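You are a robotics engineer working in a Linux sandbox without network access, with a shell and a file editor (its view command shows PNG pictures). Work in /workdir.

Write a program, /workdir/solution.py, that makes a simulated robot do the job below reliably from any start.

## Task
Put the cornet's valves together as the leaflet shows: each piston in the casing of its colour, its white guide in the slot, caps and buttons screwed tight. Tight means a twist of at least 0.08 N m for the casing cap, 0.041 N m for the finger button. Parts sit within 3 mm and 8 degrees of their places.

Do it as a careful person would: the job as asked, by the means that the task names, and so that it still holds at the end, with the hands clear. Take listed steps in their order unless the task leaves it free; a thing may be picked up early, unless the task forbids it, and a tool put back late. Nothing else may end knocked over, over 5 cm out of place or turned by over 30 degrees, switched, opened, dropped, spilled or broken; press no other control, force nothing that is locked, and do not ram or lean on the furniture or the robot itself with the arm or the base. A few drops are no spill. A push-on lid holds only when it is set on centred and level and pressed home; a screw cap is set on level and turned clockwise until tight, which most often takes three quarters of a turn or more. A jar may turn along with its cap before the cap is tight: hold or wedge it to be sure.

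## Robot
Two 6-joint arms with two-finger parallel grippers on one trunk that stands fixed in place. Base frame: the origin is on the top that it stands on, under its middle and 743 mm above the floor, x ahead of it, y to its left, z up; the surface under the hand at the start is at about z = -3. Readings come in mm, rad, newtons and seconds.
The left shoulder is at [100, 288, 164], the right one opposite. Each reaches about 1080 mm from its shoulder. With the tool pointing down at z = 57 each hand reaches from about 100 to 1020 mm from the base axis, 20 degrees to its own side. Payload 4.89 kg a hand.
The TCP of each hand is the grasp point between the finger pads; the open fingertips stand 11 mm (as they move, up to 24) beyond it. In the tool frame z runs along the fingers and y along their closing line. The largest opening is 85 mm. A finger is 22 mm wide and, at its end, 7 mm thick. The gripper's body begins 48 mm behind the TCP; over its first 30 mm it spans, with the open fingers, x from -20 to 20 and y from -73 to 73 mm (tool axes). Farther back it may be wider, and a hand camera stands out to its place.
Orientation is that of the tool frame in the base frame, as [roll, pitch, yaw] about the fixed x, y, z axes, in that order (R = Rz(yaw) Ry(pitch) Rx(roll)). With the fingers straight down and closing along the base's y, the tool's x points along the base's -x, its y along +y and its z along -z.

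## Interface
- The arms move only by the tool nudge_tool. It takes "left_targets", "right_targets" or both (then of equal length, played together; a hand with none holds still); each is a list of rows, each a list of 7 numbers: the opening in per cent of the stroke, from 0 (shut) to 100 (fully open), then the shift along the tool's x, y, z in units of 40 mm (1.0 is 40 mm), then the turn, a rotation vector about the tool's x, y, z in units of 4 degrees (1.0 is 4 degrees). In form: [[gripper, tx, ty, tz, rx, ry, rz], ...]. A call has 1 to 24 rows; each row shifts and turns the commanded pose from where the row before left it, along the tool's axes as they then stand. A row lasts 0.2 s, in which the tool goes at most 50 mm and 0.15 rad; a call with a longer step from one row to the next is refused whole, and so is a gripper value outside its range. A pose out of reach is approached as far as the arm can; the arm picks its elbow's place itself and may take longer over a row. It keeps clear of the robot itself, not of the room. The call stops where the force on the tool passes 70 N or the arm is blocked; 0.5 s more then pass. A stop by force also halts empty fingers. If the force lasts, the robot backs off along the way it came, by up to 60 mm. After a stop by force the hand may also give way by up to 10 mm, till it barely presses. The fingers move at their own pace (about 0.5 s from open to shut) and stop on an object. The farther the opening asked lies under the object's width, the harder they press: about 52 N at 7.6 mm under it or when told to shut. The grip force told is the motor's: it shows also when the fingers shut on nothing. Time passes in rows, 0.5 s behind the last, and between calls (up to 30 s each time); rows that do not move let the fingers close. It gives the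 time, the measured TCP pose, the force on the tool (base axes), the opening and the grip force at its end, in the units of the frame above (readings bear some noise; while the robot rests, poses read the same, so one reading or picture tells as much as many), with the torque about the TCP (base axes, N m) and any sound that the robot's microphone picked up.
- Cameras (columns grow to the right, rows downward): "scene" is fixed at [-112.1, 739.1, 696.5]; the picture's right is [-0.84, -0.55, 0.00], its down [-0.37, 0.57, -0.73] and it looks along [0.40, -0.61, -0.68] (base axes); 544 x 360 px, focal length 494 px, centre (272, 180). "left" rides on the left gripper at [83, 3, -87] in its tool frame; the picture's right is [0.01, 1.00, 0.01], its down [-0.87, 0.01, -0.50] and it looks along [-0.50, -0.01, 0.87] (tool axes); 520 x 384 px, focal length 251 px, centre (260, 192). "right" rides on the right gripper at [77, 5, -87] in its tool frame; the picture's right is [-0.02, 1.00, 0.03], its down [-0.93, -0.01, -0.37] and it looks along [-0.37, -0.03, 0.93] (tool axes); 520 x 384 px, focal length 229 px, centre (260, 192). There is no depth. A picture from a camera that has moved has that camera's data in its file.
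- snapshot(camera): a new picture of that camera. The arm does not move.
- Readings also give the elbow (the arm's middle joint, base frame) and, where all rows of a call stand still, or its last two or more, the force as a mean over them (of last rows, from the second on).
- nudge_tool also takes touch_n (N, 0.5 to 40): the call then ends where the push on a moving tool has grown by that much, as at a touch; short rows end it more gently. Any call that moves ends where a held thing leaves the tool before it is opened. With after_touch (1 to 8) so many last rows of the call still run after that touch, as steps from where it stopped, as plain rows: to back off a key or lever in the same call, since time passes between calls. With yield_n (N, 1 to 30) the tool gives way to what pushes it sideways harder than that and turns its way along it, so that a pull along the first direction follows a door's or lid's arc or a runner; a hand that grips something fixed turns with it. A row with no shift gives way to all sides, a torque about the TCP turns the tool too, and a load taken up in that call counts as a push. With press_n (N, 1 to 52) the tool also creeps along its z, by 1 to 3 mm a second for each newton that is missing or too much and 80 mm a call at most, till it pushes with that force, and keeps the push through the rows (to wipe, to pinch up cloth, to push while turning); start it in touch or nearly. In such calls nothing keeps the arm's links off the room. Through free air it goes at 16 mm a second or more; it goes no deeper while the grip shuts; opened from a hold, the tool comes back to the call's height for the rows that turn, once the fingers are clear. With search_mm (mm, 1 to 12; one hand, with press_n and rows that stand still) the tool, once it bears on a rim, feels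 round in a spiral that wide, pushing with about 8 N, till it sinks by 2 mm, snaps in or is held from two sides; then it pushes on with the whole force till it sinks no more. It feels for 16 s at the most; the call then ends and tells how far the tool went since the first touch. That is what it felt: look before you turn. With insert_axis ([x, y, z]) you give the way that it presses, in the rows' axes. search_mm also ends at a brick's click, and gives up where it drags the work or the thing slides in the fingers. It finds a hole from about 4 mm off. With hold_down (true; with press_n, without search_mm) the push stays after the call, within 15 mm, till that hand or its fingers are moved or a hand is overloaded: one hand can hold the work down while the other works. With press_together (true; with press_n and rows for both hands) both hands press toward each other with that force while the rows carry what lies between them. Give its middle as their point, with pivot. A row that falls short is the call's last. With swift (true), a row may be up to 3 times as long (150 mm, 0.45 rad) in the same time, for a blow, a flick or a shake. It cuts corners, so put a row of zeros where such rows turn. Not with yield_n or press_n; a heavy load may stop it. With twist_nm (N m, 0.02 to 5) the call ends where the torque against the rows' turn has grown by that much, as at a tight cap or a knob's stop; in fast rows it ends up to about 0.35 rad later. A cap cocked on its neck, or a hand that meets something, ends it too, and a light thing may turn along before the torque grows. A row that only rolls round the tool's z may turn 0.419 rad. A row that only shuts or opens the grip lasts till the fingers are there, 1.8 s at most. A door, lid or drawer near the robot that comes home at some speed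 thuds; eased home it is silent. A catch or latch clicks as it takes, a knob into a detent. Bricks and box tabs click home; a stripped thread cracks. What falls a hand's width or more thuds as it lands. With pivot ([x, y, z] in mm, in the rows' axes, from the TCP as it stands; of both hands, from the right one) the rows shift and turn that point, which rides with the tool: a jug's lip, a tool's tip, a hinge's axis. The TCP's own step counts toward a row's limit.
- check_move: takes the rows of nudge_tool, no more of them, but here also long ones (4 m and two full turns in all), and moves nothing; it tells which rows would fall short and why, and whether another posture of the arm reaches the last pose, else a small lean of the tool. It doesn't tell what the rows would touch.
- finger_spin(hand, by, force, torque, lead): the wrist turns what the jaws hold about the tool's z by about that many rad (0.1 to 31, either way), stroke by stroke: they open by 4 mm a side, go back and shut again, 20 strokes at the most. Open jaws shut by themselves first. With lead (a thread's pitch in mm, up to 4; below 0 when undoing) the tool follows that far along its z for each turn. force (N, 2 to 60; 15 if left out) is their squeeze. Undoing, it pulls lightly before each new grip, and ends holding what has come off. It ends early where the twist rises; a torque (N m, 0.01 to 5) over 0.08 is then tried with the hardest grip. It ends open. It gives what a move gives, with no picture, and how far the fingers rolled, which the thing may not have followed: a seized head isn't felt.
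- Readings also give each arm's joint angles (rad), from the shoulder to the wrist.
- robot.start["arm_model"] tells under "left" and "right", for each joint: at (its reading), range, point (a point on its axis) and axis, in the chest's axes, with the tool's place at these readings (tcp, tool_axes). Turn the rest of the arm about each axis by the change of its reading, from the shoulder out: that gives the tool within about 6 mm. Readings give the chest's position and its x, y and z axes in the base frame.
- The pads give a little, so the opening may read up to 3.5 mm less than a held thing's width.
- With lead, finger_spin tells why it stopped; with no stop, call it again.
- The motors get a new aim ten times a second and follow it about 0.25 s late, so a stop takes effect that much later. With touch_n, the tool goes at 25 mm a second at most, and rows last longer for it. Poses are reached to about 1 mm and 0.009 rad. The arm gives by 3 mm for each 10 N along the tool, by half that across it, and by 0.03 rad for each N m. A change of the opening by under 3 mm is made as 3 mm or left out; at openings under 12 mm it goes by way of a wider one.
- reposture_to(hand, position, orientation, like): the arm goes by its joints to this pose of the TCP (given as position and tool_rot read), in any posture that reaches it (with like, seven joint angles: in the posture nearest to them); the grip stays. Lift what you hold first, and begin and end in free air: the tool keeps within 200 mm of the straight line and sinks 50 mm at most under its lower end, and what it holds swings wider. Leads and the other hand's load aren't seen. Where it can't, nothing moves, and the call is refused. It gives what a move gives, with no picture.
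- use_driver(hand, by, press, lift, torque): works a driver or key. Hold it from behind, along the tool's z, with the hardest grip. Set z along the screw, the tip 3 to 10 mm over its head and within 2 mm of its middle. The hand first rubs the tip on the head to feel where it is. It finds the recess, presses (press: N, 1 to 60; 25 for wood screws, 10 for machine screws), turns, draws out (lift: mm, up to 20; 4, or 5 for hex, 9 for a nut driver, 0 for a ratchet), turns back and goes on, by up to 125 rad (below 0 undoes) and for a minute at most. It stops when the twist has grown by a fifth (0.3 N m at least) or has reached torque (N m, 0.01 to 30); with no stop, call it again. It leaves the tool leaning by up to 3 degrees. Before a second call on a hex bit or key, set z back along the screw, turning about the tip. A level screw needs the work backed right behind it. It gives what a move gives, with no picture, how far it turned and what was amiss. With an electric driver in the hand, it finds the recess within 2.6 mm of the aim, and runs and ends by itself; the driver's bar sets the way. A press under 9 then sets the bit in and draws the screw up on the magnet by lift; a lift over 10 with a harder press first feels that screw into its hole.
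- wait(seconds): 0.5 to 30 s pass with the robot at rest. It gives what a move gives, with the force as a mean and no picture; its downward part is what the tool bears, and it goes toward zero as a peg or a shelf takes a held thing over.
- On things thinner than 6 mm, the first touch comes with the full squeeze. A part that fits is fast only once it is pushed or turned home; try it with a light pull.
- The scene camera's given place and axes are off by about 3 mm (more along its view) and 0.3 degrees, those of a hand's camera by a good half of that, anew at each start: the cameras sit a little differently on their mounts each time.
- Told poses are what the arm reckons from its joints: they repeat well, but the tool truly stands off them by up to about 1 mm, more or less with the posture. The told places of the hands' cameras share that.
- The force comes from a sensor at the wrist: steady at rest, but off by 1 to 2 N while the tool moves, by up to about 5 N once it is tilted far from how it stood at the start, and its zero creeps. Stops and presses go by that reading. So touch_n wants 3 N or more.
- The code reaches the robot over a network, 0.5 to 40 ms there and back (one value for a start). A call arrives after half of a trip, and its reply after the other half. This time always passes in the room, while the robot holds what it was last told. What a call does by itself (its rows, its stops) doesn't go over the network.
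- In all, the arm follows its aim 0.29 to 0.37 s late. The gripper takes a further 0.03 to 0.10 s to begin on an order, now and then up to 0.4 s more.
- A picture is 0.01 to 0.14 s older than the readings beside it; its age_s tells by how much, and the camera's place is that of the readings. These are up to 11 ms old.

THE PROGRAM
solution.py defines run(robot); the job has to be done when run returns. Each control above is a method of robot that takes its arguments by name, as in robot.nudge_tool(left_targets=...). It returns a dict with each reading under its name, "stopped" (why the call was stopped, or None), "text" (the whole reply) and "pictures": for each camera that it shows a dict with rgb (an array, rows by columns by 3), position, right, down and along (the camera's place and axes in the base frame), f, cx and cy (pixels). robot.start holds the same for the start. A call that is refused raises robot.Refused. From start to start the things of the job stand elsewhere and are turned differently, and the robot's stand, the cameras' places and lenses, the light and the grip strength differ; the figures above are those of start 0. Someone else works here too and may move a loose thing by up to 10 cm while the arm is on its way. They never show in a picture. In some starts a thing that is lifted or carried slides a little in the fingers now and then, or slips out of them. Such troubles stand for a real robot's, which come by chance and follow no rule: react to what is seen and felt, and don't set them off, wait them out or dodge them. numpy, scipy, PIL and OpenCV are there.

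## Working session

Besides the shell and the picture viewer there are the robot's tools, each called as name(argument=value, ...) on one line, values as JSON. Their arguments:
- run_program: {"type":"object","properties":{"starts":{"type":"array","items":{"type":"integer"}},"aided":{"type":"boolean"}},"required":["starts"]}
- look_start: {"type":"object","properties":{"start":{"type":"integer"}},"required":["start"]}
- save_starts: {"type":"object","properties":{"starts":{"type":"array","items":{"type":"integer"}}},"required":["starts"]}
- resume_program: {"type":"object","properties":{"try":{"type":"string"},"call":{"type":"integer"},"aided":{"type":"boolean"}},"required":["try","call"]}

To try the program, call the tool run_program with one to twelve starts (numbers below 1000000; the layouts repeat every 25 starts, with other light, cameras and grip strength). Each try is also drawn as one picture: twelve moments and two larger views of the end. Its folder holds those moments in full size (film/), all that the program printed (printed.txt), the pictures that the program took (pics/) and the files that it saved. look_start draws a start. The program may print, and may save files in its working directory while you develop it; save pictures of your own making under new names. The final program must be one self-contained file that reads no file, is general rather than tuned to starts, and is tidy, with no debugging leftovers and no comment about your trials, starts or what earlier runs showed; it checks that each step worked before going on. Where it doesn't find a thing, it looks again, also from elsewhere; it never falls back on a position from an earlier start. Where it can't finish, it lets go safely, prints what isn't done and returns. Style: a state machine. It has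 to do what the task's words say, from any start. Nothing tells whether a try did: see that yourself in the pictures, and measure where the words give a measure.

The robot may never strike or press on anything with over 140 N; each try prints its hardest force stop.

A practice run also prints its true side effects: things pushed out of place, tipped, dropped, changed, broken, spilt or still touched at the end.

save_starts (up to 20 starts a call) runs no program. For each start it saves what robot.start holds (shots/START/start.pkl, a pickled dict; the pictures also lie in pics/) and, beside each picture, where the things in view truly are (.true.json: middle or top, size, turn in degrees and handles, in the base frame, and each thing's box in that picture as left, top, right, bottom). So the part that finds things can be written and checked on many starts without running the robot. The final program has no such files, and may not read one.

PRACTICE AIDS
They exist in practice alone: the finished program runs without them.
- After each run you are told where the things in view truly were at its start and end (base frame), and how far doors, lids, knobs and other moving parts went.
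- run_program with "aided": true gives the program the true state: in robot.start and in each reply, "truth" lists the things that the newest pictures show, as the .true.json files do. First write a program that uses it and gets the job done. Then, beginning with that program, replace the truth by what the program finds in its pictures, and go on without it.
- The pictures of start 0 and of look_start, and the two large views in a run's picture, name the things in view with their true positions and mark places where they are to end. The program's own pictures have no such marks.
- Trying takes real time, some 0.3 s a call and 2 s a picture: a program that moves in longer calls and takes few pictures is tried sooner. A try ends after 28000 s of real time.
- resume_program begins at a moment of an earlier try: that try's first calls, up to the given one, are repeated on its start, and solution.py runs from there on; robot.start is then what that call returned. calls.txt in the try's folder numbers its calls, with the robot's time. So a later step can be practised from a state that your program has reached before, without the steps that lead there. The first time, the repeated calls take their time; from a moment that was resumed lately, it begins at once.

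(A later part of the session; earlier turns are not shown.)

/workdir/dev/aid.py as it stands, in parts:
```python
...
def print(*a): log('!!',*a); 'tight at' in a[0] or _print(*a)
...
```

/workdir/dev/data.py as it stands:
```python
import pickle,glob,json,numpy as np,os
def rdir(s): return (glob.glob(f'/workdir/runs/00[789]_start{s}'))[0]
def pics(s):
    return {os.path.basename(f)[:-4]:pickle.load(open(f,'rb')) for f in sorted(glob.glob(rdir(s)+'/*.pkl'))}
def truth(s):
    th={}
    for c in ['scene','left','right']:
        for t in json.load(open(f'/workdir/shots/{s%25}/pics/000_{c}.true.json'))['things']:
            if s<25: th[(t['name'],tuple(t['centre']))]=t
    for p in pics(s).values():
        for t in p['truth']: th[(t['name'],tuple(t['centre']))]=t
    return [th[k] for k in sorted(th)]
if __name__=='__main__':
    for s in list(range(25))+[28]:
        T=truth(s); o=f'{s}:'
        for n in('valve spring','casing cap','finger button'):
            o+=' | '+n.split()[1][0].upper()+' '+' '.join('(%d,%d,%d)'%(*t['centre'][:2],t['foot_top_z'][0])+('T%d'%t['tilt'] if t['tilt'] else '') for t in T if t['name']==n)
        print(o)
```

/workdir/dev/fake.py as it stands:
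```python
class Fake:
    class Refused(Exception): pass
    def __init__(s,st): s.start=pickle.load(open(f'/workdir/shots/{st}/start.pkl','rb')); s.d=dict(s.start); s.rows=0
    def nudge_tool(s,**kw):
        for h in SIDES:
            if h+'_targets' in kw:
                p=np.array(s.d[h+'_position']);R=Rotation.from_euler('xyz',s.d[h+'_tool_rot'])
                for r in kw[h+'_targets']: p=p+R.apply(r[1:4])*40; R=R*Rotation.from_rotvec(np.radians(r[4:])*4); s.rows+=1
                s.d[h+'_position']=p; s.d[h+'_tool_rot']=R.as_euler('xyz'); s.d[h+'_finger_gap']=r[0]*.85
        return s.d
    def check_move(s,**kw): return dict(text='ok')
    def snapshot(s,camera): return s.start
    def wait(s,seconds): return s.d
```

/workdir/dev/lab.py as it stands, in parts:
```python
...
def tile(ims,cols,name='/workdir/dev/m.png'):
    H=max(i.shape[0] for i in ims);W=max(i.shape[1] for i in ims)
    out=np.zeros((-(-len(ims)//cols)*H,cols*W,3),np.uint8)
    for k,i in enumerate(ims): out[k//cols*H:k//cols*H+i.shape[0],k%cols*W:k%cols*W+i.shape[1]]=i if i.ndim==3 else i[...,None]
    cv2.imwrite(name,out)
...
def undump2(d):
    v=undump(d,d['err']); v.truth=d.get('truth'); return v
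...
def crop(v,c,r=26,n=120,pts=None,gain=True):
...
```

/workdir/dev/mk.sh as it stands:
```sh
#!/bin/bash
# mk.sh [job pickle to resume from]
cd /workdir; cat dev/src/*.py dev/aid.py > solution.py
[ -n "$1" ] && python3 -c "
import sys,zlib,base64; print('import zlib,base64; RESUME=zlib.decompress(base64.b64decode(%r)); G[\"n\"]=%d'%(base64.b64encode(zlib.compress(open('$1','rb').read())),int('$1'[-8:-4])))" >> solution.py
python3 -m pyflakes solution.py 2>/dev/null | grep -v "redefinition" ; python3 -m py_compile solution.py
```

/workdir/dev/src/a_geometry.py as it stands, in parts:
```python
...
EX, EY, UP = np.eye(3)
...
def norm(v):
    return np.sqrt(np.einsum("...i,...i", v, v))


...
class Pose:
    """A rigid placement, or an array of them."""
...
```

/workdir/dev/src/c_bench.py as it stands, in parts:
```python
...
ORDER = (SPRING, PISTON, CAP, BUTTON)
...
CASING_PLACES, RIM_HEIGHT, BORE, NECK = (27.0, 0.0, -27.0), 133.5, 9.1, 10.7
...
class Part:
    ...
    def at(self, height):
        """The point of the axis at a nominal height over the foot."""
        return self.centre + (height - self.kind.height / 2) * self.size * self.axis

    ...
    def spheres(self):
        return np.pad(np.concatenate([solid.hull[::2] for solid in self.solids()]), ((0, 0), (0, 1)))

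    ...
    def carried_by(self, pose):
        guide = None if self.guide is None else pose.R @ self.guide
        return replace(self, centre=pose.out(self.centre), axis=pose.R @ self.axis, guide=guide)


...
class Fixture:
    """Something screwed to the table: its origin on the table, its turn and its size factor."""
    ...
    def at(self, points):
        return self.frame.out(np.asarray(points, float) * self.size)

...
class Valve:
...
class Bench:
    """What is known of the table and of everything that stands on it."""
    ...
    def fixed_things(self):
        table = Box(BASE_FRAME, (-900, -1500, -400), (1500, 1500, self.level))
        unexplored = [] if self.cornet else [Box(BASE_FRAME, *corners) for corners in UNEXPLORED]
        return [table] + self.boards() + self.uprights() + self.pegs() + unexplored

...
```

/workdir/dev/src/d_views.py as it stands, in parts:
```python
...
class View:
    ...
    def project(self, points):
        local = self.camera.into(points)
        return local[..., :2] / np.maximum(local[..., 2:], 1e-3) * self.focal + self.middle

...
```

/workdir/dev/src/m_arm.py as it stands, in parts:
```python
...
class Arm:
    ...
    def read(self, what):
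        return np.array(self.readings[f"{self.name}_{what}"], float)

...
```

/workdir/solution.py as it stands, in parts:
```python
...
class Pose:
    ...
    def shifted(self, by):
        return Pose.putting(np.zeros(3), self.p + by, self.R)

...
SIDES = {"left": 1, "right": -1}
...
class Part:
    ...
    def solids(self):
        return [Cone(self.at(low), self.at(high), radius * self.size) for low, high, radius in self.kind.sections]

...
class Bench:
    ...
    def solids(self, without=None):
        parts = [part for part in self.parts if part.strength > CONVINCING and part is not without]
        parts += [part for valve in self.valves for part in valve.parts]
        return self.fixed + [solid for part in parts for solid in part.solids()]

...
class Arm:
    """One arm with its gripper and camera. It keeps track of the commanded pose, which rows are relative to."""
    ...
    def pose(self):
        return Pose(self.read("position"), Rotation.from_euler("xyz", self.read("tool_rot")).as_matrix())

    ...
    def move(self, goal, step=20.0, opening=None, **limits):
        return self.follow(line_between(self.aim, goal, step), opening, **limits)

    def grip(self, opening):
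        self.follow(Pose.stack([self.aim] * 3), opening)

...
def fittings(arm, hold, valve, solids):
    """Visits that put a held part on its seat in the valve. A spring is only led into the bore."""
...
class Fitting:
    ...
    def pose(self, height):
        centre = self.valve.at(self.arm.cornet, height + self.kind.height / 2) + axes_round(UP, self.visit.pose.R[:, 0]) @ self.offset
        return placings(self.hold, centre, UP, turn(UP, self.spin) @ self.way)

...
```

```bash
cd /workdir; cut -c1-190 runs/029_start1/log.txt | grep -v -E "^[0-9]+ (RELEASE|INSERT|CARRY|EXAMINE|  views)" | head -120
```

```text
0 SURVEY right t0 cpu0
84 SIGHT_VALVES right t93 cpu7
106   rims [254.3  -7.5 137.9] -4.69 1.070 0.50
131   rims [254.6  -7.5 137.1] -4.64 1.073 0.43
131 [(27.0, 'red'), (-27.0, 'blue'), (0.0, 'green')] level -5.58 
   cap[ 150.  -127.    -0.2] T0 s54; button[ 421.  -280.     1.9] T0 s44; cap[ 269.  -391.    -0.2] T0 s43; spring[171.   15.   13.7] T0 s42; spring[141.  -40.   13.7] T0 s37; button[ 245.  
131 CHOOSE spring red spring[171.   15.   13.7] T0 s42
152   rec spring[170.7  15.9  13.5] T0 s48 | true valve spring [ 0.3  0.1 -0.5] T0 Y-179.0
152 PICK left t224 cpu22
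157   close True 15.20 15.86 34.1 [-0.3 -0.2  0.7]
162   hand spring[ 0. -0. 32.] T179 s48 -> [0. 0. 0.] 0.00 miss [ 0.   0.3 -1.1] | true valve spring [0.4 0.4 0.4] T1 Y102.0
164   sinks True to -5.50 at -8.1 [0. 0.] 0.00 [-0.4 -0.2  0.6]
166 heard: thud
167 CHOOSE spring blue spring[141.  -39.   13.7] T0 s38
186   rec spring[140.6 -39.3  12.5] T0 s49 | true valve spring [0.4 0.3 0.5] T0 Y-102.0
186 PICK right t281 cpu24
191   close True 16.00 15.86 44.0 [-0.4  0.5 -0.8]
196   hand spring[-0.4  0.  31.6] T179 s49 -> [0. 0. 0.] 0.00 miss [-0.8 -0.2 -0.2] | true valve spring [-0.5 -0.3  1.3] T1 Y-62.0
198   sinks True to -5.50 at -7.7 [0. 0.] 0.00 [-0.4  0.6 -0.8]
200 heard: thud
201 CHOOSE spring green spring[347.  -33.   13.7] T0 s31
221   rec spring[347.7 -32.8  12.6] T0 s35 | true valve spring [-0.7  0.8  0.4] T0 Y-81.0
221 PICK right t344 cpu27
226   close True 16.00 15.86 35.4 [ 0.1 -0.4 -0.2]
231   hand spring[ 0.8 -0.  32.1] T179 s35 -> [0. 0. 0.] 0.00 miss [-0.5 -0.1 -0.5] | true valve spring [0.  0.6 0.6] T1 Y-175.0
233   sinks True to -5.50 at -8.5 [0. 0.] 0.00 [-0.2 -0.4 -0.3]
236 CHOOSE piston red piston[260.8 303.7  55.3] T0 s999
277   piston piston[260.7 302.5  57.3] T0 s56 green g130 | true green piston [-0.7  0.5 -0.3] T0 Y-144.0
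277 PICK left t426 cpu30
283   close True 4.80 4.98 86.6 [-0.7 -0.6  1.6]
288   hand piston[-0.3 -0.  51.7] T179 s56 green g50 -> [0. 0. 0.] 0.00 miss [-0.5  0.5 -1.6] | true green piston [-0.8 -0.1 -0.4] T0 Y-99.0
290   sinks True to -5.50 at -8.6 [0. 0.] 0.00 [-0.7 -0.1  2.6]
293   sinks False to -68.10 at -57.3* [0. 0.] 0.00 [ 2.8 -3.6 -4.1]
295   sinks True to -68.10 at -68.1* [0. 0.] 7.00 [ 0.1 -0.8  1.6]
297 CHOOSE piston red piston[320.1 299.3  55.3] T0 s999
319   piston piston[320.1 298.1  57.7] T0 s50 red g-151 | true red piston [-1.1 -0.1 -0.7] T0 Y-59.0
319 PICK left t500 cpu32
325   close True 4.80 4.98 86.2 [-0.8 -0.3  0.5]
330   hand piston[-1.8 -0.  53.3] T179 s50 red g-29 -> [0. 0. 0.] 0.00 miss [-1.6  0.6 -0.3] | true red piston [-1.1  0.1 -0.8] T0 Y-94.0
332   sinks True to -5.50 at -6.6* [0. 0.] 0.00 [ 0.7 -0.6 -1.9]
334   sinks True to -68.10 at -67.7 [0. 0.] 0.00 [2.1 0.7 5. ]
336 CHOOSE piston blue piston[379.5 294.9  55.3] T0 s999
354   piston piston[380.  293.7  57.1] T0 s57 blue g-167 | true blue piston [-1.  -0.7 -0.1] T0 Y-74.0
354 PICK left t562 cpu33
360   close True 4.80 4.98 87.0 [-0.6 -0.2  0.7]
365   hand piston[-2.2 -0.  52.5] T179 s57 blue g-13 -> [0. 0. 0.] 0.00 miss [ 0.4 -0.1 -1. ] | true blue piston [-1.1  0.1  0. ] T1 Y-92.0
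368   sinks False to -5.50 at -2.9* [0. 0.] 0.00 [-0.8  0.2 -0.2]
371   sinks False to -5.50 at -0.1* [1.2 0. ] 0.00 [-0.3 -0.3  0.3]
374   sinks False to -5.50 at -2.1* [0.6 1. ] 0.00 [-0.3 -0.2  0. ]
377   sinks False to -5.50 at -0.1* [-0.6  1. ] 0.00 [-0.5 -0.2 -0.1]
379   sinks True to -5.50 at -6.9 [-1.2  0. ] 0.00 [-1.  -0.1  3.5]
381   sinks True to -68.10 at -68.3 [-1.2  0. ] 0.00 [-0.8  0.3  5.7]
383 CHOOSE cap red cap[ 269.  -391.    -0.2] T0 s43
401   rec cap[ 268.8 -391.9   -0.5] T0 s74 | true casing cap [ 0.2 -0.1 -0.5] T0 Y178.0
401 PICK left t643 cpu36
406   close True 27.20 27.00 43.8 [-0.5  0.   1. ]
411   hand cap[ 0.2  0.  20.7] T179 s74 -> [0. 0. 0.] 0.00 miss [-1.   0.1 -1.1] | true casing cap [0.2 0.6 0.3] T0 Y174.0
413   sinks True to 20.40 at 17.4 [0. 0.] 0.00 [-0.5 -0.1  1. ]
416   sinks False to -5.00 at 0.6* [0. 0.] 0.00 [-0.4  0.   0.5]
419   sinks False to -5.00 at 0.6* [0.9 0. ] 0.00 [ 0.  -2.8  0. ]
422   sinks False to -5.00 at 0.7* [0.5 0.8] 0.00 [ 2.7 -2.1 -0.2]
425   sinks False to -5.00 at 0.7* [-0.4  0.8] 0.00 [ 3.5  1.2 -0.5]
428   sinks False to -5.00 at 0.6* [-0.9  0. ] 0.00 [-0.5 -0.3  0.3]
431   sinks False to -5.00 at -0.4* [-0.5 -0.8] 0.00 [-0.2 -0.3  0.5]
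433   sinks True to -5.00 at -3.9* [ 0.5 -0.8] 0.00 [-0.5 -0.3  1.1]
433 TIGHTEN left t693 cpu36
433   range 35
488 !! The red valve's cap is tight at 0.46 N m.
488   tw 20/1 20/1 0/1 20/1 10/1 30/1 10/1 10/1 10/0 20/1 10/0 -120*/1
490 CHOOSE cap blue cap[ 195.  -252.     7.8] T0 s36
513   rec cap[ 195.5 -252.4    7.7] T0 s64 | true casing cap [-0.5  0.4 -0.7] T0 Y-129.0
513 PICK left t846 cpu40
518   close True 26.90 27.00 35.4 [-0.3 -0.4  0.6]
523   hand cap[ 0.6 -0.  22.8] T180 s64 -> [0. 0. 0.] 0.00 miss [ 0.3 -0.1  0.3] | true casing cap [-0.2  0.3 -0.1] T0 Y-148.0
525   sinks True to 20.40 at 18.9 [0. 0.] 0.00 [-0.7 -0.1  0.6]
527   sinks True to -5.00 at -3.4* [0. 0.] 0.00 [-0.3 -0.2  1. ]
527 TIGHTEN left t875 cpu40
527   range 35
578 !! The blue valve's cap is tight at 0.49 N m.
578   tw 0/1 0/1 10/1 20/1 10/1 20/1 10/1 10/1 0/1 0/1 10/1 -110*/1
580 CHOOSE cap green cap[ 151.  -130.    -0.2] T180 s17
601   rec cap[ 150.7 -127.    -1.4] T0 s77 | true casing cap [-0.7  0.   0.4] T0 Y86.0
601 PICK right t1024 cpu42
606   close True 26.40 27.00 34.4 [ 0.2 -0.4 -1.2]
611   hand cap[ 0.3  0.  19.4] T179 s77 -> [0. 0. 0.] 0.00 miss [-0.6 -0.7 -2.9] | true casing cap [-0.2  0.3  0.9] T0 Y-172.0
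613   sinks True to 20.40 at 16.5 [0. 0.] 0.00 [ 0.2  0.2 -0.7]
616   sinks False to -5.00 at -2.0* [0. 0.] 0.00 [-0.4  1.6 -0.8]
619   sinks False to -5.00 at 0.4* [0.9 0. ] 0.00 [ 0.7  3.4 -2.1]
622   sinks False to -5.00 at 0.6* [0.5 0.8] 0.00 [ 0.2  0.1 -1.2]
624   sinks True to -5.00 at -3.7* [-0.4  0.8] 0.00 [ 0.7 -0.3 -0.4]
624 TIGHTEN right t1062 cpu43
624   range 25
697 !! The green valve's cap is tight at 0.35 N m.
697   tw 30/-1 20/-1 20/-1 10/-1 10/-2 30/-1 20/-1 10/-1 10/-2 20/-1 40/-1 30/-1 10/2 30/-1 30/-1 60/-1 -100*/-1
699 CHOOSE button red button[ 421.  -280.     1.9] T0 s44
718   rec button[ 420.5 -280.3    0.9] T3 s16 | true finger button [ 61.5 -35.7   1.1] T0 Y83.0
718 PICK right t1233 cpu45
723   close False 14.10 18.22 0.1 [ 0.  -0.4 -0.5]
725 !! Setback: the button is not where it was seen.
725 RECOVER right t1248 cpu45
726 CHOOSE button red button[ 255.  -252.     9.9] T0 s22
745   rec button[ 254.1 -251.4    9.1] T0 s35 | true finger button [0.9 0.4 0.9] T0 Y33.0
745 PICK right t1277 cpu48
750   close True 17.90 18.22 34.8 [ 0.1 -0.7 -0.3]
751 SET_DOWN right t1298 cpu57
756 CHOOSE button red button[ 500.5 -259.3    1.9] T0 s35
773   rec button[ 501.7 -259.4    0.8] T0 s36 | true finger button [-0.7 -0.6  1.2] T0 Y63.0
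773 PICK right t1332 cpu59
778   close True 17.90 18.22 34.2 [ 0.2 -0.9 -0.3]
783   hand button[ 1.1 -0.  23. ] T179 s36 -> [0. 0. 0.] 0.00 miss [-0.9  1.3 -2.7] | true finger button [-0.1 -0.6  1.5] T0 Y103.0
785   sinks True to 22.30 at 22.1* [0. 0.] 0.00 [ 1.1 -0.4  0.3]
787   on stem True
787 TIGHTEN right t1356 cpu59
787   range 45
832 !! The red valve's button is tight at 0.18 N m.
832   tw 40/-1 10/-1 30/-1 20/-1 30/-2 30/-2 40/-1 40/-1 40/-1 30*/-1
834 CHOOSE button blue button[ 244.  -300.     9.9] T0 s18
859   rec button[ 244.6 -300.6    9.4] T0 s43 | true finger button [ 0.4 -0.4  0.6] T0 Y-29.0
859 PICK left t1505 cpu62
864   close True 17.90 18.22 35.9 [-0.5 -0.7  0.7]
```

View /workdir/runs/029_start1/film.png

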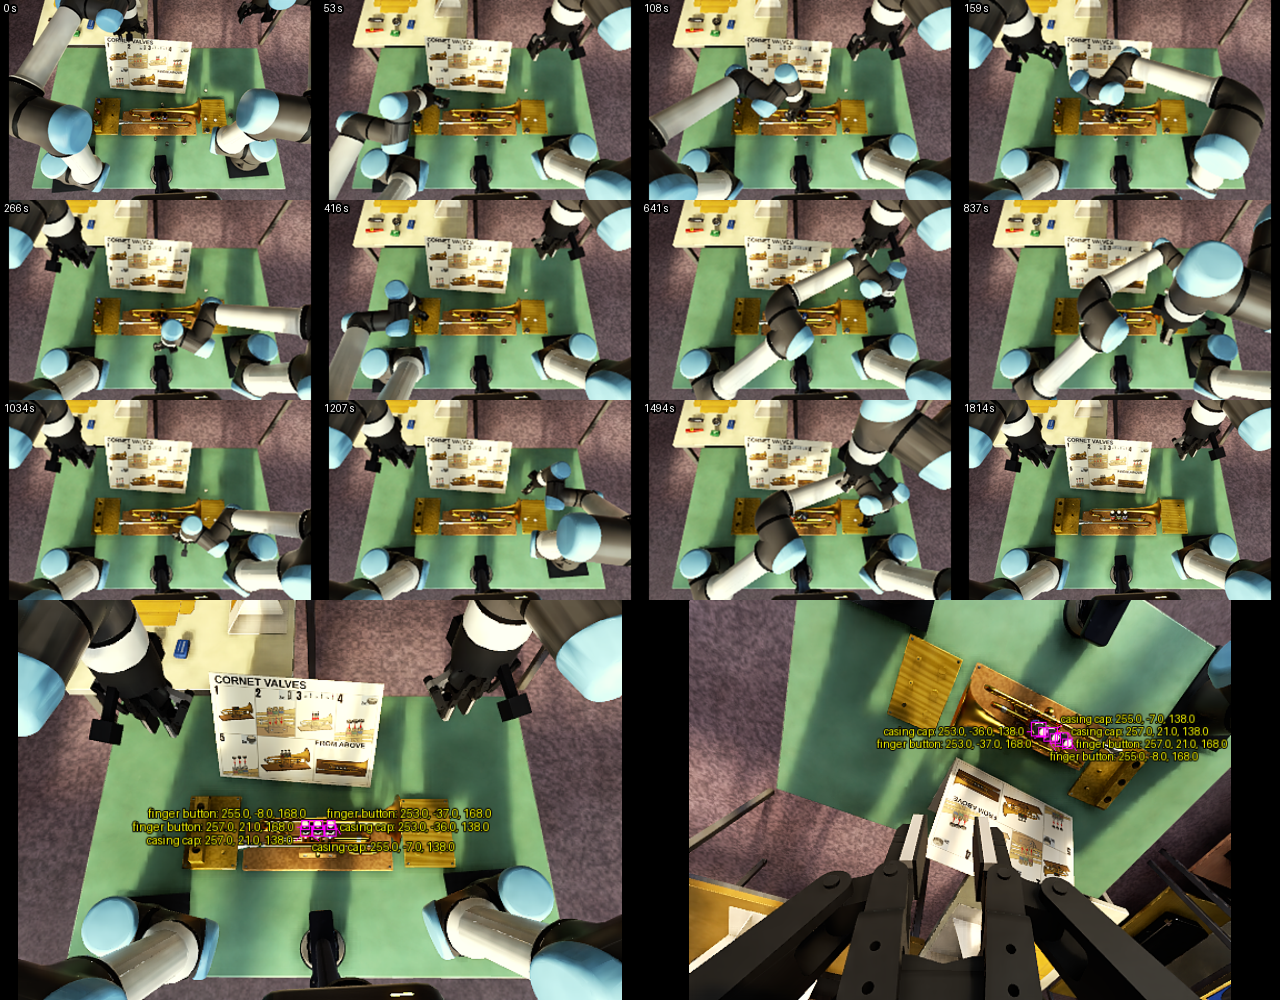

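```bash
cd /workdir && cut -c1-170 runs/029_start8/log.txt | grep -v -E "^[0-9]+ (RELEASE|INSERT|CARRY|EXAMINE|  views)" | head -84; echo; grep -n -E "spring|!!|STOP" runs/029_start18/log.txt | cut -c1-170 | head -24
```

```text
0 SURVEY right t0 cpu0
84 SIGHT_VALVES right t94 cpu7
106   rims [225.8 -43.5 115.4] 5.43 0.932 0.53
130   rims [226.1 -43.4 115.3] 5.26 0.931 0.53
130 [(27.0, 'red'), (-27.0, 'blue'), (0.0, 'green')] level -8.96 
   cap[105.  -44.   -4.3] T0 s54; cap[  53.  -134.    -4.3] T0 s47; button[ 136.  -175.    -2.4] T0 s40; cap[ 266.  -307.     3.7] T0 s39; button[ 398.  -436.    -2.4] T0
130 CHOOSE spring red spring[478.  226.    7.8] T0 s36
149   rec spring[478.8 227.8   6.7] T0 s35 | true valve spring [0.2 0.2 0.3] T0 Y-56.0
149 PICK left t216 cpu23
154   close True 14.00 13.78 30.0 [ 1.2 -0.7  0.8]
159   hand spring[ 1.3 -0.  31.2] T179 s35 -> [0. 0. 0.] 0.00 miss [-0.4 -0.7 -0.7] | true valve spring [ 0.   0.1 -0. ] T0 Y-36.0
161   sinks True to -5.50 at -7.7 [0. 0.] 0.00 [ 1.9 -0.4  0.4]
164 CHOOSE spring blue spring[303.  111.    7.8] T0 s34
181   rec spring[304.7 112.    7.1] T2 s43 | true valve spring [ 0.3  1.  -0.1] T0 Y-111.0
181 PICK left t263 cpu25
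186   close True 13.70 13.78 31.0 [ 1.1 -0.2  0.2]
191   hand spring[-0.7 -0.  31.1] T179 s43 -> [0. 0. 0.] 0.00 miss [-0.8  0.4 -0.4] | true valve spring [-0.5  0.3 -0.3] T0 Y150.0
193   sinks True to -5.50 at -7.3 [0. 0.] 0.00 [ 0.5  0.1 -0.2]
196 CHOOSE spring green spring[320.  -22.    7.8] T0 s32
216   rec spring[319.5 -20.1   7.2] T1 s39 | true valve spring [-0.5  0.1 -0.2] T0 Y88.0
216 PICK right t327 cpu28
222   close True 14.00 13.78 38.0 [-0.2 -0.6  0.4]
227   hand spring[-1.  -0.  30.5] T179 s39 -> [0. 0. 0.] 0.00 miss [ 0.5 -1.7 -1.8] | true valve spring [0.1 0.2 0.1] T0 Y3.0
230   sinks False to -5.50 at 1.0* [0. 0.] 0.00 [-0.4 -0.7 -0.1]
232   sinks True to -5.50 at -6.0 [1.2 0. ] 0.00 [-0.1  2.1  1.1]
235 CHOOSE piston red piston[185.4 259.7  44.8] T0 s999
261   piston piston[185.3 260.5  44.6] T0 s42 blue g-156 | true blue piston [-0.3 -0.5  0.4] T0 Y-65.0
261 PICK left t410 cpu30
268   close True 4.30 4.29 93.7 [ 1.1 -0.4  0.4]
273   hand piston[ 0.4  0.  48.8] T179 s42 blue g-174 -> [0. 0. 0.] 0.00 miss [-2.9  1.4 -0.5] | true blue piston [-0.1  0.4  0.7] T0 Y-84.0
276   sinks False to -5.50 at 0.2* [0. 0.] 0.00 [-0.2  0.  -0.2]
278   sinks True to -5.50 at -5.8 [1.2 0. ] 0.00 [-1.4 -0.4  0.8]
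280   sinks True to -68.10 at -67.2 [1.2 0. ] 0.00 [-3.9 -2.5  2.1]
282 CHOOSE piston red piston[236.5 264.5  44.8] T0 s999
303   piston piston[236.6 265.3  45.4] T0 s43 red g-140 | true red piston [-0.6 -0.3 -0.4] T0 Y-50.0
303 PICK left t495 cpu32
309   close True 4.30 4.29 93.1 [ 0.7 -0.3  0.3]
314   hand piston[ 2.6 -0.  51.6] T180 s43 red g-40 -> [0. 0. 0.] 0.00 miss [0.8 0.2 1.5] | true red piston [-1.5  0.3 -0.3] T0 Y-84.0
316   sinks True to -5.50 at -5.7 [0. 0.] 0.00 [0.6 0.1 0.3]
318   sinks True to -68.10 at -67.0 [0. 0.] 0.00 [-0.2 -0.2  0.6]
320 CHOOSE piston green piston[287.6 269.2  44.8] T0 s999
342   piston piston[287.6 270.1  45. ] T0 s56 green g137 | true green piston [-0.6  0.9  0. ] T0 Y-135.0
342 PICK left t562 cpu34
348   close True 3.90 4.29 93.5 [ 0.9  0.1 -0.6]
353   hand piston[ 2.8 -0.  52.1] T180 s56 green g43 -> [0. 0. 0.] 0.00 miss [0.4 0.1 1.5] | true green piston [-1.3  0.4 -0.4] T0 Y-88.0
356   sinks False to -5.50 at 0.7* [0. 0.] 0.00 [3.7 3.5 2. ]
359   sinks False to -5.50 at 0.3* [1.2 0. ] 0.00 [ 0.1  0.4 -0.8]
362   sinks False to -5.50 at 0.0* [0.6 1. ] 0.00 [-0.2  0.  -1.1]
365   sinks False to -5.50 at 0.4* [-0.6  1. ] 0.00 [-0.6 -0.2 -0.4]
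367   sinks True to -5.50 at -5.6* [-1.2  0. ] 0.00 [ 1.2  1.5 -0.7]
370   sinks False to -68.10 at -47.5* [-1.2  0. ] 0.00 [3.8 6.  0.9]
373   sinks False to -68.10 at -49.8* [-1.2  0. ] 7.00 [ 2.8 -1.9 -0.1]
376   sinks False to -68.10 at -48.9* [-1.2  0. ] -7.00 [ 0.7  0.1 -0.8]
379   sinks False to -68.10 at -50.7* [-1.2  0. ] 14.00 [13.8 -6.7 -3.6]
382   sinks False to -68.10 at -49.3* [-1.2  0. ] -14.00 [ 0.2  0.7 -0.4]
385   sinks False to -68.10 at -50.9* [-1.2  0. ] 21.00 [14.8 -4.  -2.1]
388   sinks False to -68.10 at -48.6* [-1.2  0. ] -21.00 [-0.5  0.1 -0.7]
391   sinks False to -68.10 at -51.8* [-1.2  0. ] 28.00 [20.6 -5.8 -3.7]
394   sinks False to -68.10 at -49.8* [-1.2  0. ] -28.00 [ 0.   0.8 -1. ]
394 !! Setback: the guide of the green piston does not go into its slot.
394 RECOVER left t645 cpu34
395 SET_DOWN left t648 cpu34
397 !! Setback: the left arm was stopped on its way: the arm fell short.
397 RECOVER left t652 cpu34
398 SET_DOWN left t653 cpu34
403 CHOOSE piston green piston[499.9 260.6  33.6] T0 s56 green g92
420 CHOOSE piston green button[ 348.  -351.     5.6] T180 s2
420 SEARCH left t686 cpu36
436 CHOOSE piston green button[ 348.  -351.     5.6] T180 s2
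436 SEARCH left t709 cpu38
453 CHOOSE piston green button[ 348.  -351.     5.6] T180 s2
453 SEARCH left t733 cpu39
472 CHOOSE piston green button[ 348.  -351.     5.6] T180 s2
472 SEARCH left t766 cpu41
493 CHOOSE piston green button[ 348.  -351.     5.6] T180 s2
493 SEARCH left t802 cpu42
512 CHOOSE piston green button[ 348.  -351.     5.6] T180 s2
512 SEARCH left t827 cpu44
512 CHOOSE piston green button[ 348.  -351.     5.6] T180 s2
512 SEARCH left t827 cpu44
532 CHOOSE piston green button[ 348.  -351.     5.6] T180 s2
532 SEARCH left t857 cpu45
550 CHOOSE piston green button[ 348.  -351.     5.6] T180 s2
550 SEARCH left t880 cpu47

6:   button[ 388.  -396.    -1.8] T0 s43; cap[ 128.  -265.    -3.7] T0 s40; button[ 241.  -295.     6.2] T0 s37; spring[479.  313.    9.2] T0 s32; cap[ 560.  -309.    -3.
7:128 CHOOSE spring red spring[479.  313.    9.2] T0 s32
9:147   views left 4 [479.  313.    9.2] | true valve spring [1.  1.  0.8] T0 Y-177.0
10:147   rec spring[479.2 313.7   9. ] T0 s44 | true valve spring [0.8 0.3 1. ] T0 Y-177.0
14:158   hand spring[ 0.5  0.  32.5] T179 s44 -> [0. 0. 0.] 0.00 miss [ 0.1 -0.5  0. ] | true valve spring [-0.1  0.1  1.2] T0 Y89.0
18:163 CHOOSE spring blue spring[402.  137.    9.2] T0 s28
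20:182   views left 4 [402.  137.    9.2] | true valve spring [ 2.  -1.   0.8] T0 Y-122.0
21:182   rec spring[403.1 136.3   8.9] T0 s42 | true valve spring [ 0.9 -0.3  1.1] T0 Y-122.0
25:192   hand spring[ 0.8  0.  31.7] T180 s42 -> [0. 0. 0.] 0.00 miss [ 0.3 -0.6 -0.3] | true valve spring [ 0.4 -1.   0.6] T0 Y156.0
29:197 CHOOSE spring green spring[115.  295.    9.2] T0 s22
31:215   views right 3 [115.  295.    9.2] | true valve spring [ 0.  -1.   0.8] T0 Y-110.0
32:215   rec button[116.6 293.7  -0.7] T2 s15 | true valve spring [-1.6  0.3 10.7] T0 Y-110.0
33:215 CHOOSE spring green cap[ 184.  -257.    11.8] T90 s6
36:234 CHOOSE spring green cap[ 184.  -257.    11.8] T90 s6
39:248 CHOOSE spring green cap[ 184.  -257.    11.8] T90 s6
42:270 CHOOSE spring green cap[ 184.  -257.    11.8] T90 s6
45:284 CHOOSE spring green cap[ 184.  -257.    11.8] T90 s6
48:303 CHOOSE spring green cap[ 184.  -257.    11.8] T90 s6
51:321 CHOOSE spring green cap[ 184.  -257.    11.8] T90 s6
54:340 CHOOSE spring green cap[ 184.  -257.    11.8] T90 s6
57:358 CHOOSE spring green spring[115.  295.    9.2] T0 s22
59:377   views right 3 [115.  295.    9.2] | true valve spring [ 0.  -1.   0.8] T0 Y-110.0
60:377   rec button[114.5 293.6  -1.7] T1 s13 | true valve spring [ 0.5  0.4 11.7] T0 Y-110.0
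61:377 CHOOSE spring green cap[ 184.  -257.    11.8] T90 s6
```

```bash
cd /workdir && cut -c1-170 runs/029_start20/log.txt | grep -v -E "^[0-9]+ (RELEASE|INSERT|CARRY|EXAMINE|  views)" | head -56
```

```text
0 SURVEY right t0 cpu0
84 SIGHT_VALVES right t92 cpu6
106   rims [221.2  35.2 114.2] -6.22 0.926 0.48
130   rims [221.6  35.  114.9] -6.33 0.934 0.57
130 [(27.0, 'red'), (-27.0, 'blue'), (0.0, 'green')] level -9.64 
   cap[128.  49.  -5.] T0 s51; cap[ 411. -267.   -5.] T0 s48; cap[ 187. -192.    3.] T0 s44; spring[411.  226.    7.1] T0 s42; spring[433.  342.    7.1] T0 s41; button[ 3
130 CHOOSE spring red spring[411.  226.    7.1] T0 s42
151   rec spring[410.8 225.8   6.1] T0 s42 | true valve spring [0.2 0.2 0.9] T0 Y-166.0
151 PICK left t218 cpu22
156   close True 13.30 13.76 20.9 [-0.1 -0.6 -0.4]
161   hand spring[ 0.5  0.  31. ] T180 s42 -> [0. 0. 0.] 0.00 miss [-0.3 -0.5 -1.2] | true valve spring [ 0.3 -0.8  0.8] T1 Y111.0
163   sinks True to -5.50 at -8.7 [0. 0.] 0.00 [ 0.5 -0.2 -0.3]
166 CHOOSE spring blue spring[433.  342.    7.1] T0 s41
184   rec spring[433.4 342.4   6.3] T0 s40 | true valve spring [ 0.6 -0.4  0.7] T0 Y51.0
184 PICK left t273 cpu25
190   close True 12.90 13.76 14.0 [ 0.3 -0.4 -0.3]
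195   hand spring[ 0.4  0.  31. ] T179 s40 -> [0. 0. 0.] 0.00 miss [-1.2 -0.1 -1. ] | true valve spring [-0.1 -0.2  0.6] T0 Y-30.0
198   sinks False to -5.50 at -0.1* [0. 0.] 0.00 [-0.3 -0.7 -1.4]
200   sinks True to -5.50 at -7.1 [1.2 0. ] 0.00 [-0.1 -0.5  0.1]
203 CHOOSE spring green spring[427.  134.    7.1] T0 s20
222   rec spring[428.1 132.7   5.9] T0 s40 | true valve spring [ 0.9 -0.7  1.1] T0 Y167.0
222 PICK left t338 cpu27
227   close True 14.10 13.76 18.1 [-0.5 -0.5 -0.3]
232   hand spring[ 1.4 -0.  32.1] T179 s40 -> [0. 0. 0.] 0.00 miss [-0.2  1.2 -1. ] | true valve spring [-0.1 -0.3  1.6] T1 Y86.0
234   sinks True to -5.50 at -7.8 [0. 0.] 0.00 [ 0.1 -0.2 -0.1]
237 CHOOSE piston red piston[241.9 341.1  44.1] T0 s999
271   piston piston[241.9 340.2  43.9] T0 s52 blue g-166 | true blue piston [ 0.1 -0.2  1.1] T0 Y-76.0
271 PICK left t414 cpu30
277   close True 4.10 4.31 36.8 [-0.3 -0.4 -0.1]
284   hand piston[-1.5  0.  48.1] T179 s52 blue g151 -> [0. 0. 0.] 0.00 miss [-0.5  0.4 -1.1] | true blue piston [-0.4  0.4  0.9] T0 Y-98.0
286   sinks True to -5.50 at -4.2* [0. 0.] 0.00 [ 0.3 -1.3 -0.7]
289   sinks False to -68.10 at -63.7 [0. 0.] 0.00 [ 0.8 -1.1 -9.2]
292   sinks False to -68.10 at -55.7* [0. 0.] 7.00 [ 0.1  0.7 -6.3]
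295   sinks False to -68.10 at -55.0* [0. 0.] -7.00 [-0.5  0.9 -6. ]
298   sinks False to -68.10 at -54.3* [0. 0.] 14.00 [ 2.  -0.7 -6.6]
301   sinks False to -68.10 at -53.7* [0. 0.] -14.00 [5.  4.5 0.1]
304   sinks False to -68.10 at -55.5* [0. 0.] 21.00 [ 7.2  0.5 -7.7]
305 !! Setback: the left arm was stopped: the arm fell short.
305 RECOVER left t480 cpu30
306 SET_DOWN left t483 cpu30
312 CHOOSE piston red piston[293.2 335.7  44.1] T0 s999
351   piston piston[292.2 334.7  44.7] T0 s49 green g119 | true green piston [-0.2  1.3  0.3] T0 Y-146.0
351 PICK left t544 cpu33
357   close True 4.10 4.31 36.9 [ 0.1  2.4 -0.1]
360 !! Setback: the left arm was stopped on its way: the arm fell short.
360 RECOVER left t565 cpu33
361 SET_DOWN left t566 cpu33
366 CHOOSE piston red piston[344.4 330.2  44.1] T0 s999
387   piston piston[344.1 329.6  44.8] T0 s58 red g-153 | true red piston [-0.1 -0.6  0.2] T0 Y-61.0
387 PICK left t608 cpu35
393   close True 4.10 4.31 37.0 [ 0.8 -0.3  0.1]
398   hand piston[-0.5 -0.  48.4] T179 s58 red g-12 -> [0. 0. 0.] 0.00 miss [-0.8 -0.1 -1.5] | true red piston [-1.3  0.   0.3] T0 Y-95.0
401   sinks False to -5.50 at -1.9* [0. 0.] 0.00 [ 0.7 -0.4 -1.3]
404   sinks False to -5.50 at -1.7* [1.2 0. ] 0.00 [ 0.5 -0.3 -1.9]
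407   sinks False to -5.50 at 0.4* [0.6 1. ] 0.00 [-0.2  0.2 -1.3]
410   sinks False to -5.50 at -1.8* [-0.6  1. ] 0.00 [ 0.5 -0.2 -1.2]
```

```bash
cd /workdir && cut -c1-150 runs/029_start20/log.txt | grep -v -E "^[0-9]+ (RELEASE|INSERT|CARRY|EXAMINE|  views)" | sed -n 57,112p | awk '{ if ($2=="sinks") printf "%s%s %s%s%s%s; ", substr($3,1,1),$7,$8,$9,$10,""; else print "\n"$0}'; ls runs/029_start20 | head -30 | tr '\n' ' '; sed -n 283,306p runs/029_start20/calls.txt | cut -c1-160
```

```text
F0.6* [-1.20.]; F-1.4* [-0.6-1.]; F0.8* [0.6-1.; F0.5* [2.40.]; F0.5* [2.11.2]0.00; F-0.6* [1.22.1]0.00; F0.6* [0.2.4]0.00; F0.6* [-1.22.1]0.00; F0.5* [-2.11.2]0.00; F0.6* [-2.40.]; F0.6* [-2.1-1.2]0.00; F-1.9* [-1.2-2.1]0.00; F0.7* [-0.-2.4]0.00; F0.7* [1.2-2.1]; F0.6* [2.1-1.2]; F0.4* [3.60.]; F0.7* [3.41.3]0.00; F0.4* [2.72.4]0.00; F0.4* [1.63.2]0.00; F0.4* [0.33.6]0.00; F0.6* [-1.3.5]0.00; F0.6* [-2.22.9]0.00; F0.6* [-3.11.9]0.00; F0.8* [-3.50.7]0.00; F0.6* [-3.5-0.7]0.00; F0.4* [-3.1-1.9]0.00; F0.6* [-2.2-2.9]0.00; F0.6* [-1.-3.5]0.00; F0.6* [0.3-3.6]; F0.7* [1.6-3.2]; F0.7* [2.7-2.4]; F0.4* [3.4-1.3]; 
506 !! Setback: the piston does not go onto the red valve.

506 RECOVER left t750 cpu35

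507 SET_DOWN left t751 cpu35

512 CHOOSE piston red piston[499.5 381.8  35.9] T0 s58 red g-138

534   piston piston[498.9 381.8  33.6] T0 s89 red g-137 | true red piston [ 0.1 -0.8  0.4] T0 Y-44.0

534 PICK left t796 cpu37

540   close True 4.40 4.31 36.8 [-0.1  0.2 -0.2]

545   hand piston[ 0.  -0.  50.8] T179 s89 red g-28 -> [0. 0. 0.] 0.00 miss [ 1.  -1.2 -1.1] | true red piston [-0.7 -0.5 -0.1] T1 Y-93.0
F-1.8* [0.0.]0.00; F0.7* [1.20.]; F-1.8* [0.61.]; F-1.6* [-0.61.]; F-1.9* [-1.20.]; F-1.6* [-0.6-1.]; F-1.7* [0.6-1.; F0.9* [2.40.]; F1.0* [2.11.2]0.00; F0.5* [1.22.1]0.00; F-1.9* [0.2.4]0.00; F0.9* [-1.22.1]0.00; F-1.5* [-2.11.2]0.00; F0.7* [-2.40.]; F-1.7* [-2.1-1.2]0.00; F0.6* [-1.2-2.1]0.00; calls.txt film film.png hand0161.pkl hand0195.pkl hand0232.pkl hand0284.pkl hand0398.pkl hand0545.pkl hand0688.pkl hand0834.pkl hand0977.pkl hand1125.pkl hand1267.pkl hand1413.pkl hand1556.pkl hand1698.pkl hand1846.pkl hand1989.pkl hand2137.pkl hand2285.pkl hand2428.pkl hand2574.pkl hand2722.pkl hand2870.pkl hand3016.pkl hand3159.pkl hand3302.pkl hand3444.pkl hand3587.pkl 283 446.2 s wait
284 446.2 s snapshot
285 448.7 s nudge_tool
286 451.2 s nudge_tool
287 453.8 s nudge_tool
288 457.5 s nudge_tool
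289 458.3 s nudge_tool
290 459.4 s nudge_tool
291 461.3 s nudge_tool
292 462.2 s nudge_tool
293 463.4 s nudge_tool
294 465.0 s nudge_tool
295 465.9 s nudge_tool
296 467.3 s nudge_tool
297 468.8 s nudge_tool
298 469.7 s nudge_tool
299 471.3 s nudge_tool
300 472.8 s nudge_tool
301 473.6 s nudge_tool
302 475.4 s nudge_tool
303 477.2 s nudge_tool
304 478.1 s nudge_tool
305 479.9 s nudge_tool
306 482.6 s nudge_tool
```

```bash
cd /workdir && export OMP_NUM_THREADS=1 && cat >> dev/lab.py <<'E'
def upart(d): return d and Part(ORDER[d[0]],*d[1:])
def ubench(d):
    b=Bench(); b.level=d['level']; b.leaflet=Pose(*d['leaflet']); b.cornet,b.rack,b.tray=[Fixture(*f) for f in d['fix']]; b.parts=list(map(upart,d['parts'])); b.valves=[Valve(y,c,list(map(upart,P))) for y,c,P in d['valves']]; b.fixed=b.fixed_things(); return b
def hand(f):
    d=pickle.load(open(f,'rb')); return undump2(d['view']),upart(d['hold'])
def vset(f):
    d=pickle.load(open(f,'rb')); return [undump2(v) for v in d['views']],d['place'],ubench(d['job'])
E
cat > dev/t.py <<'E'
exec(open('dev/lab.py').read())
ims=[]
for f in ['1/hand0162','1/hand0288','1/hand0365','1/hand0411','1/hand0783','8/hand0353','20/hand0284','20/hand0398']:
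    v,h=hand('runs/029_start'+f+'.pkl'); p=h.carried_by(v.tool); uv=v.project(p.centre); k=3.2; M=np.array([[k,0,150-k*uv[0]],[0,k,200-k*uv[1]]])
    im=cv2.warpAffine(v.rgb[...,::-1],M,(300,400),flags=cv2.INTER_CUBIC)
    for q in v.project(p.spheres()[:,:3])@M[:,:2].T+M[:,2]: cv2.circle(im,tuple(np.rint(q).astype(int)),1,(255,0,255),-1)
    ims.append(im)
tile(ims,4)
E
python3 dev/t.py
```

```text
(no output)
```

View /workdir/dev/m.png

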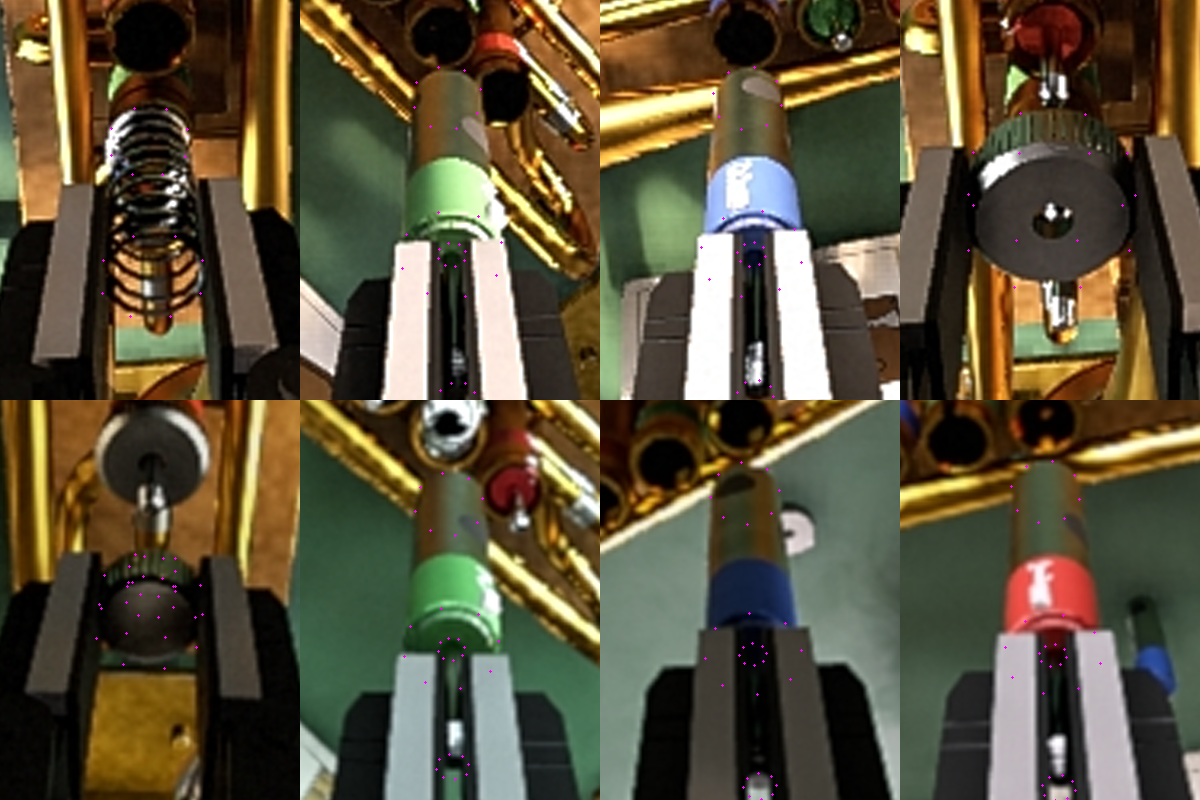

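```bash
cd /workdir && export OMP_NUM_THREADS=1 && sed -n 227,236p runs/029_start8/calls.txt | tr '\n' ';'; cat > dev/t.py <<'E'
exec(open('dev/lab.py').read())
ims=[]
for s in (8,1,20):
  for f in sorted(glob.glob(f'runs/029_start{s}/hand0[0-4]*.pkl')):
    v,h=hand(f); b=ubench(pickle.load(open(sorted(glob.glob(f'runs/029_start{s}/job*.pkl'))[0],'rb'))); c=b.cornet.at(RIM_HEIGHT*UP)
    print(s,f[-8:-4],h.kind.name,[((np.array(t['centre'])-c).round(1).tolist(),t['tilt'],t['size'] if 'size' in t else '') for t in v.truth if 'spring' in t['name'] and norm((c-t['centre'])[:2])<50])
    if s==8: ims.append(crop(v,c,48,300))
tile(ims,3)
E
python3 dev/t.py
```

```text
227 351.6 s snapshot;228 354.1 s nudge_tool;229 355.3 s nudge_tool;230 356.2 s nudge_tool;231 357.1 s nudge_tool;232 359.8 s nudge_tool;233 361.0 s nudge_tool;234 362.5 s nudge_tool;235 363.4 s nudge_tool;236 363.5 s check_move;8 0159 spring [([-3.0, 24.5, 62.6], 0, [14.0, 14.0, 34.0])]
8 0191 spring [([1.0, -24.5, 62.6], 0, [14.0, 14.0, 34.0]), ([-1.0, 27.5, 4.6], 11, [14.0, 14.0, 34.0])]
8 0227 spring [([1.0, -1.5, 61.6], 0, [14.0, 14.0, 34.0]), ([2.0, -24.5, -80.4], 0, [14.0, 14.0, 34.0]), ([-1.0, 27.5, 4.6], 11, [14.0, 14.0, 34.0])]
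8 0273 piston [([1.0, 2.5, 3.6], 12, [14.0, 14.0, 34.0]), ([-1.0, 27.5, 4.6], 11, [14.0, 14.0, 34.0])]
8 0314 piston [([1.0, 2.5, 3.6], 12, [14.0, 14.0, 34.0]), ([-1.0, 27.5, 4.6], 11, [14.0, 14.0, 34.0])]
8 0353 piston [([-4.0, -3.5, 10.6], 28, [14.0, 14.0, 34.0]), ([-3.0, 25.5, -80.4], 0, [14.0, 14.0, 34.0])]
1 0162 spring [([2.5, 29.5, 72.5], 1, [16.0, 16.0, 39.0])]
1 0196 spring [([3.5, 28.5, -91.5], 0, [16.0, 16.0, 39.0]), ([-3.5, -29.5, 73.5], 1, [16.0, 16.0, 39.0])]
1 0231 spring [([3.5, 28.5, -91.5], 0, [16.0, 16.0, 39.0]), ([-0.5, 0.5, 72.5], 1, [16.0, 16.0, 39.0]), ([-1.5, -29.5, -91.5], 0, [16.0, 16.0, 39.0])]
1 0288 piston [([3.5, 28.5, -91.5], 0, [16.0, 16.0, 39.0]), ([1.5, 0.5, -91.5], 0, [16.0, 16.0, 39.0]), ([-1.5, -29.5, -91.5], 0, [16.0, 16.0, 39.0])]
1 0330 piston [([3.5, 28.5, -91.5], 0, [16.0, 16.0, 39.0]), ([1.5, 0.5, -91.5], 0, [16.0, 16.0, 39.0]), ([-1.5, -29.5, -91.5], 0, [16.0, 16.0, 39.0])]
1 0365 piston [([3.5, 28.5, -91.5], 0, [16.0, 16.0, 39.0]), ([1.5, 0.5, -91.5], 0, [16.0, 16.0, 39.0]), ([-1.5, -29.5, -91.5], 0, [16.0, 16.0, 39.0])]
1 0411 cap [([3.5, 28.5, -91.5], 0, [16.0, 16.0, 39.0]), ([1.5, 0.5, -91.5], 0, [16.0, 16.0, 39.0]), ([-1.5, -29.5, -91.5], 0, [16.0, 16.0, 39.0])]
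20 0161 spring [([2.6, 23.9, 62.5], 1, [14.0, 14.0, 33.0])]
20 0195 spring [([2.6, 23.9, -79.5], 0, [14.0, 14.0, 33.0]), ([-4.4, -25.1, 62.5], 0, [14.0, 14.0, 33.0])]
20 0232 spring [([2.6, 23.9, -79.5], 0, [14.0, 14.0, 33.0]), ([-3.4, -25.1, -79.5], 0, [14.0, 14.0, 33.0]), ([-0.4, 0.9, 63.5], 1, [14.0, 14.0, 33.0])]
20 0284 piston [([2.6, 23.9, -79.5], 0, [14.0, 14.0, 33.0]), ([-3.4, -25.1, -79.5], 0, [14.0, 14.0, 33.0])]
20 0398 piston [([2.6, 23.9, -79.5], 0, [14.0, 14.0, 33.0]), ([-3.4, -25.1, -79.5], 0, [14.0, 14.0, 33.0])]
```

View /workdir/dev/m.png

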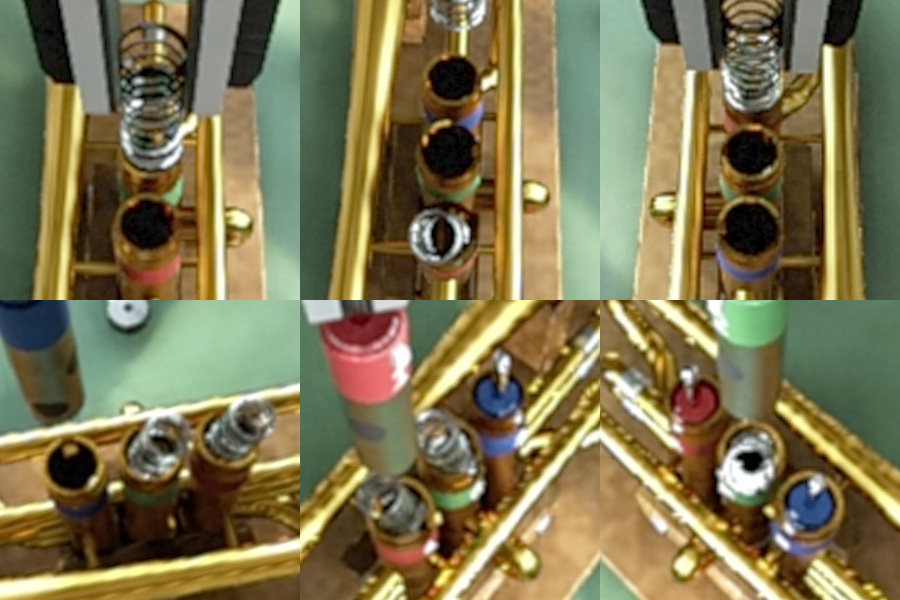

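```bash
cd /workdir && export OMP_NUM_THREADS=1
cat > dev/t.py <<'E'
exec(open('dev/lab.py').read()); exec(open('dev/fake.py').read())
d=pickle.load(open('runs/029_start8/job0130.pkl','rb')); b=ubench(d); r=Fake(0); rd=dict(r.start); L,R=[Arm(r,rd,b,n) for n in SIDES]; L.other,R.other=R,L; L.cornet=Fixture(*d['arms'][0][5])
v,h=hand('runs/029_start8/hand0159.pkl')
for vi in itertools.islice(fittings(L,h,b.valves[0],b.solids()),3): print((h.carried_by(vi.pose).at(0)-b.valves[0].at(L.cornet,0))/b.size,vi.opening)
E
python3 dev/t.py
cat > dev/e14.py <<'E'
def run(robot):
    rd=dict(robot.start); b=Bench(); L,R=[Arm(robot,rd,b,n) for n in SIDES]; L.other,R.other=R,L; L.opening=9.3; z0=L.pose.p[2]
    for i in range(7):
        L.move(L.aim.shifted(-1.7*UP)); print(round(L.pose.p[2]-z0-7.2,1),L.read('wrist_force'),L.gap)
    L.grip(19.8)
    for i in range(2):
        print(L.gap,[(t['centre'],t['tilt']) for t in robot.snapshot(camera='left')['truth'] if 'spring' in t['name']]); L.move(L.aim.shifted(40*UP),7)
E
cat dev/src/*.py dev/e14.py > solution.py
```

```text
[  0.   0. -20.] 19.78196850168885
[  0.   0. -20.] 19.78196850168885
[  0.   0. -20.] 19.78196850168885
```

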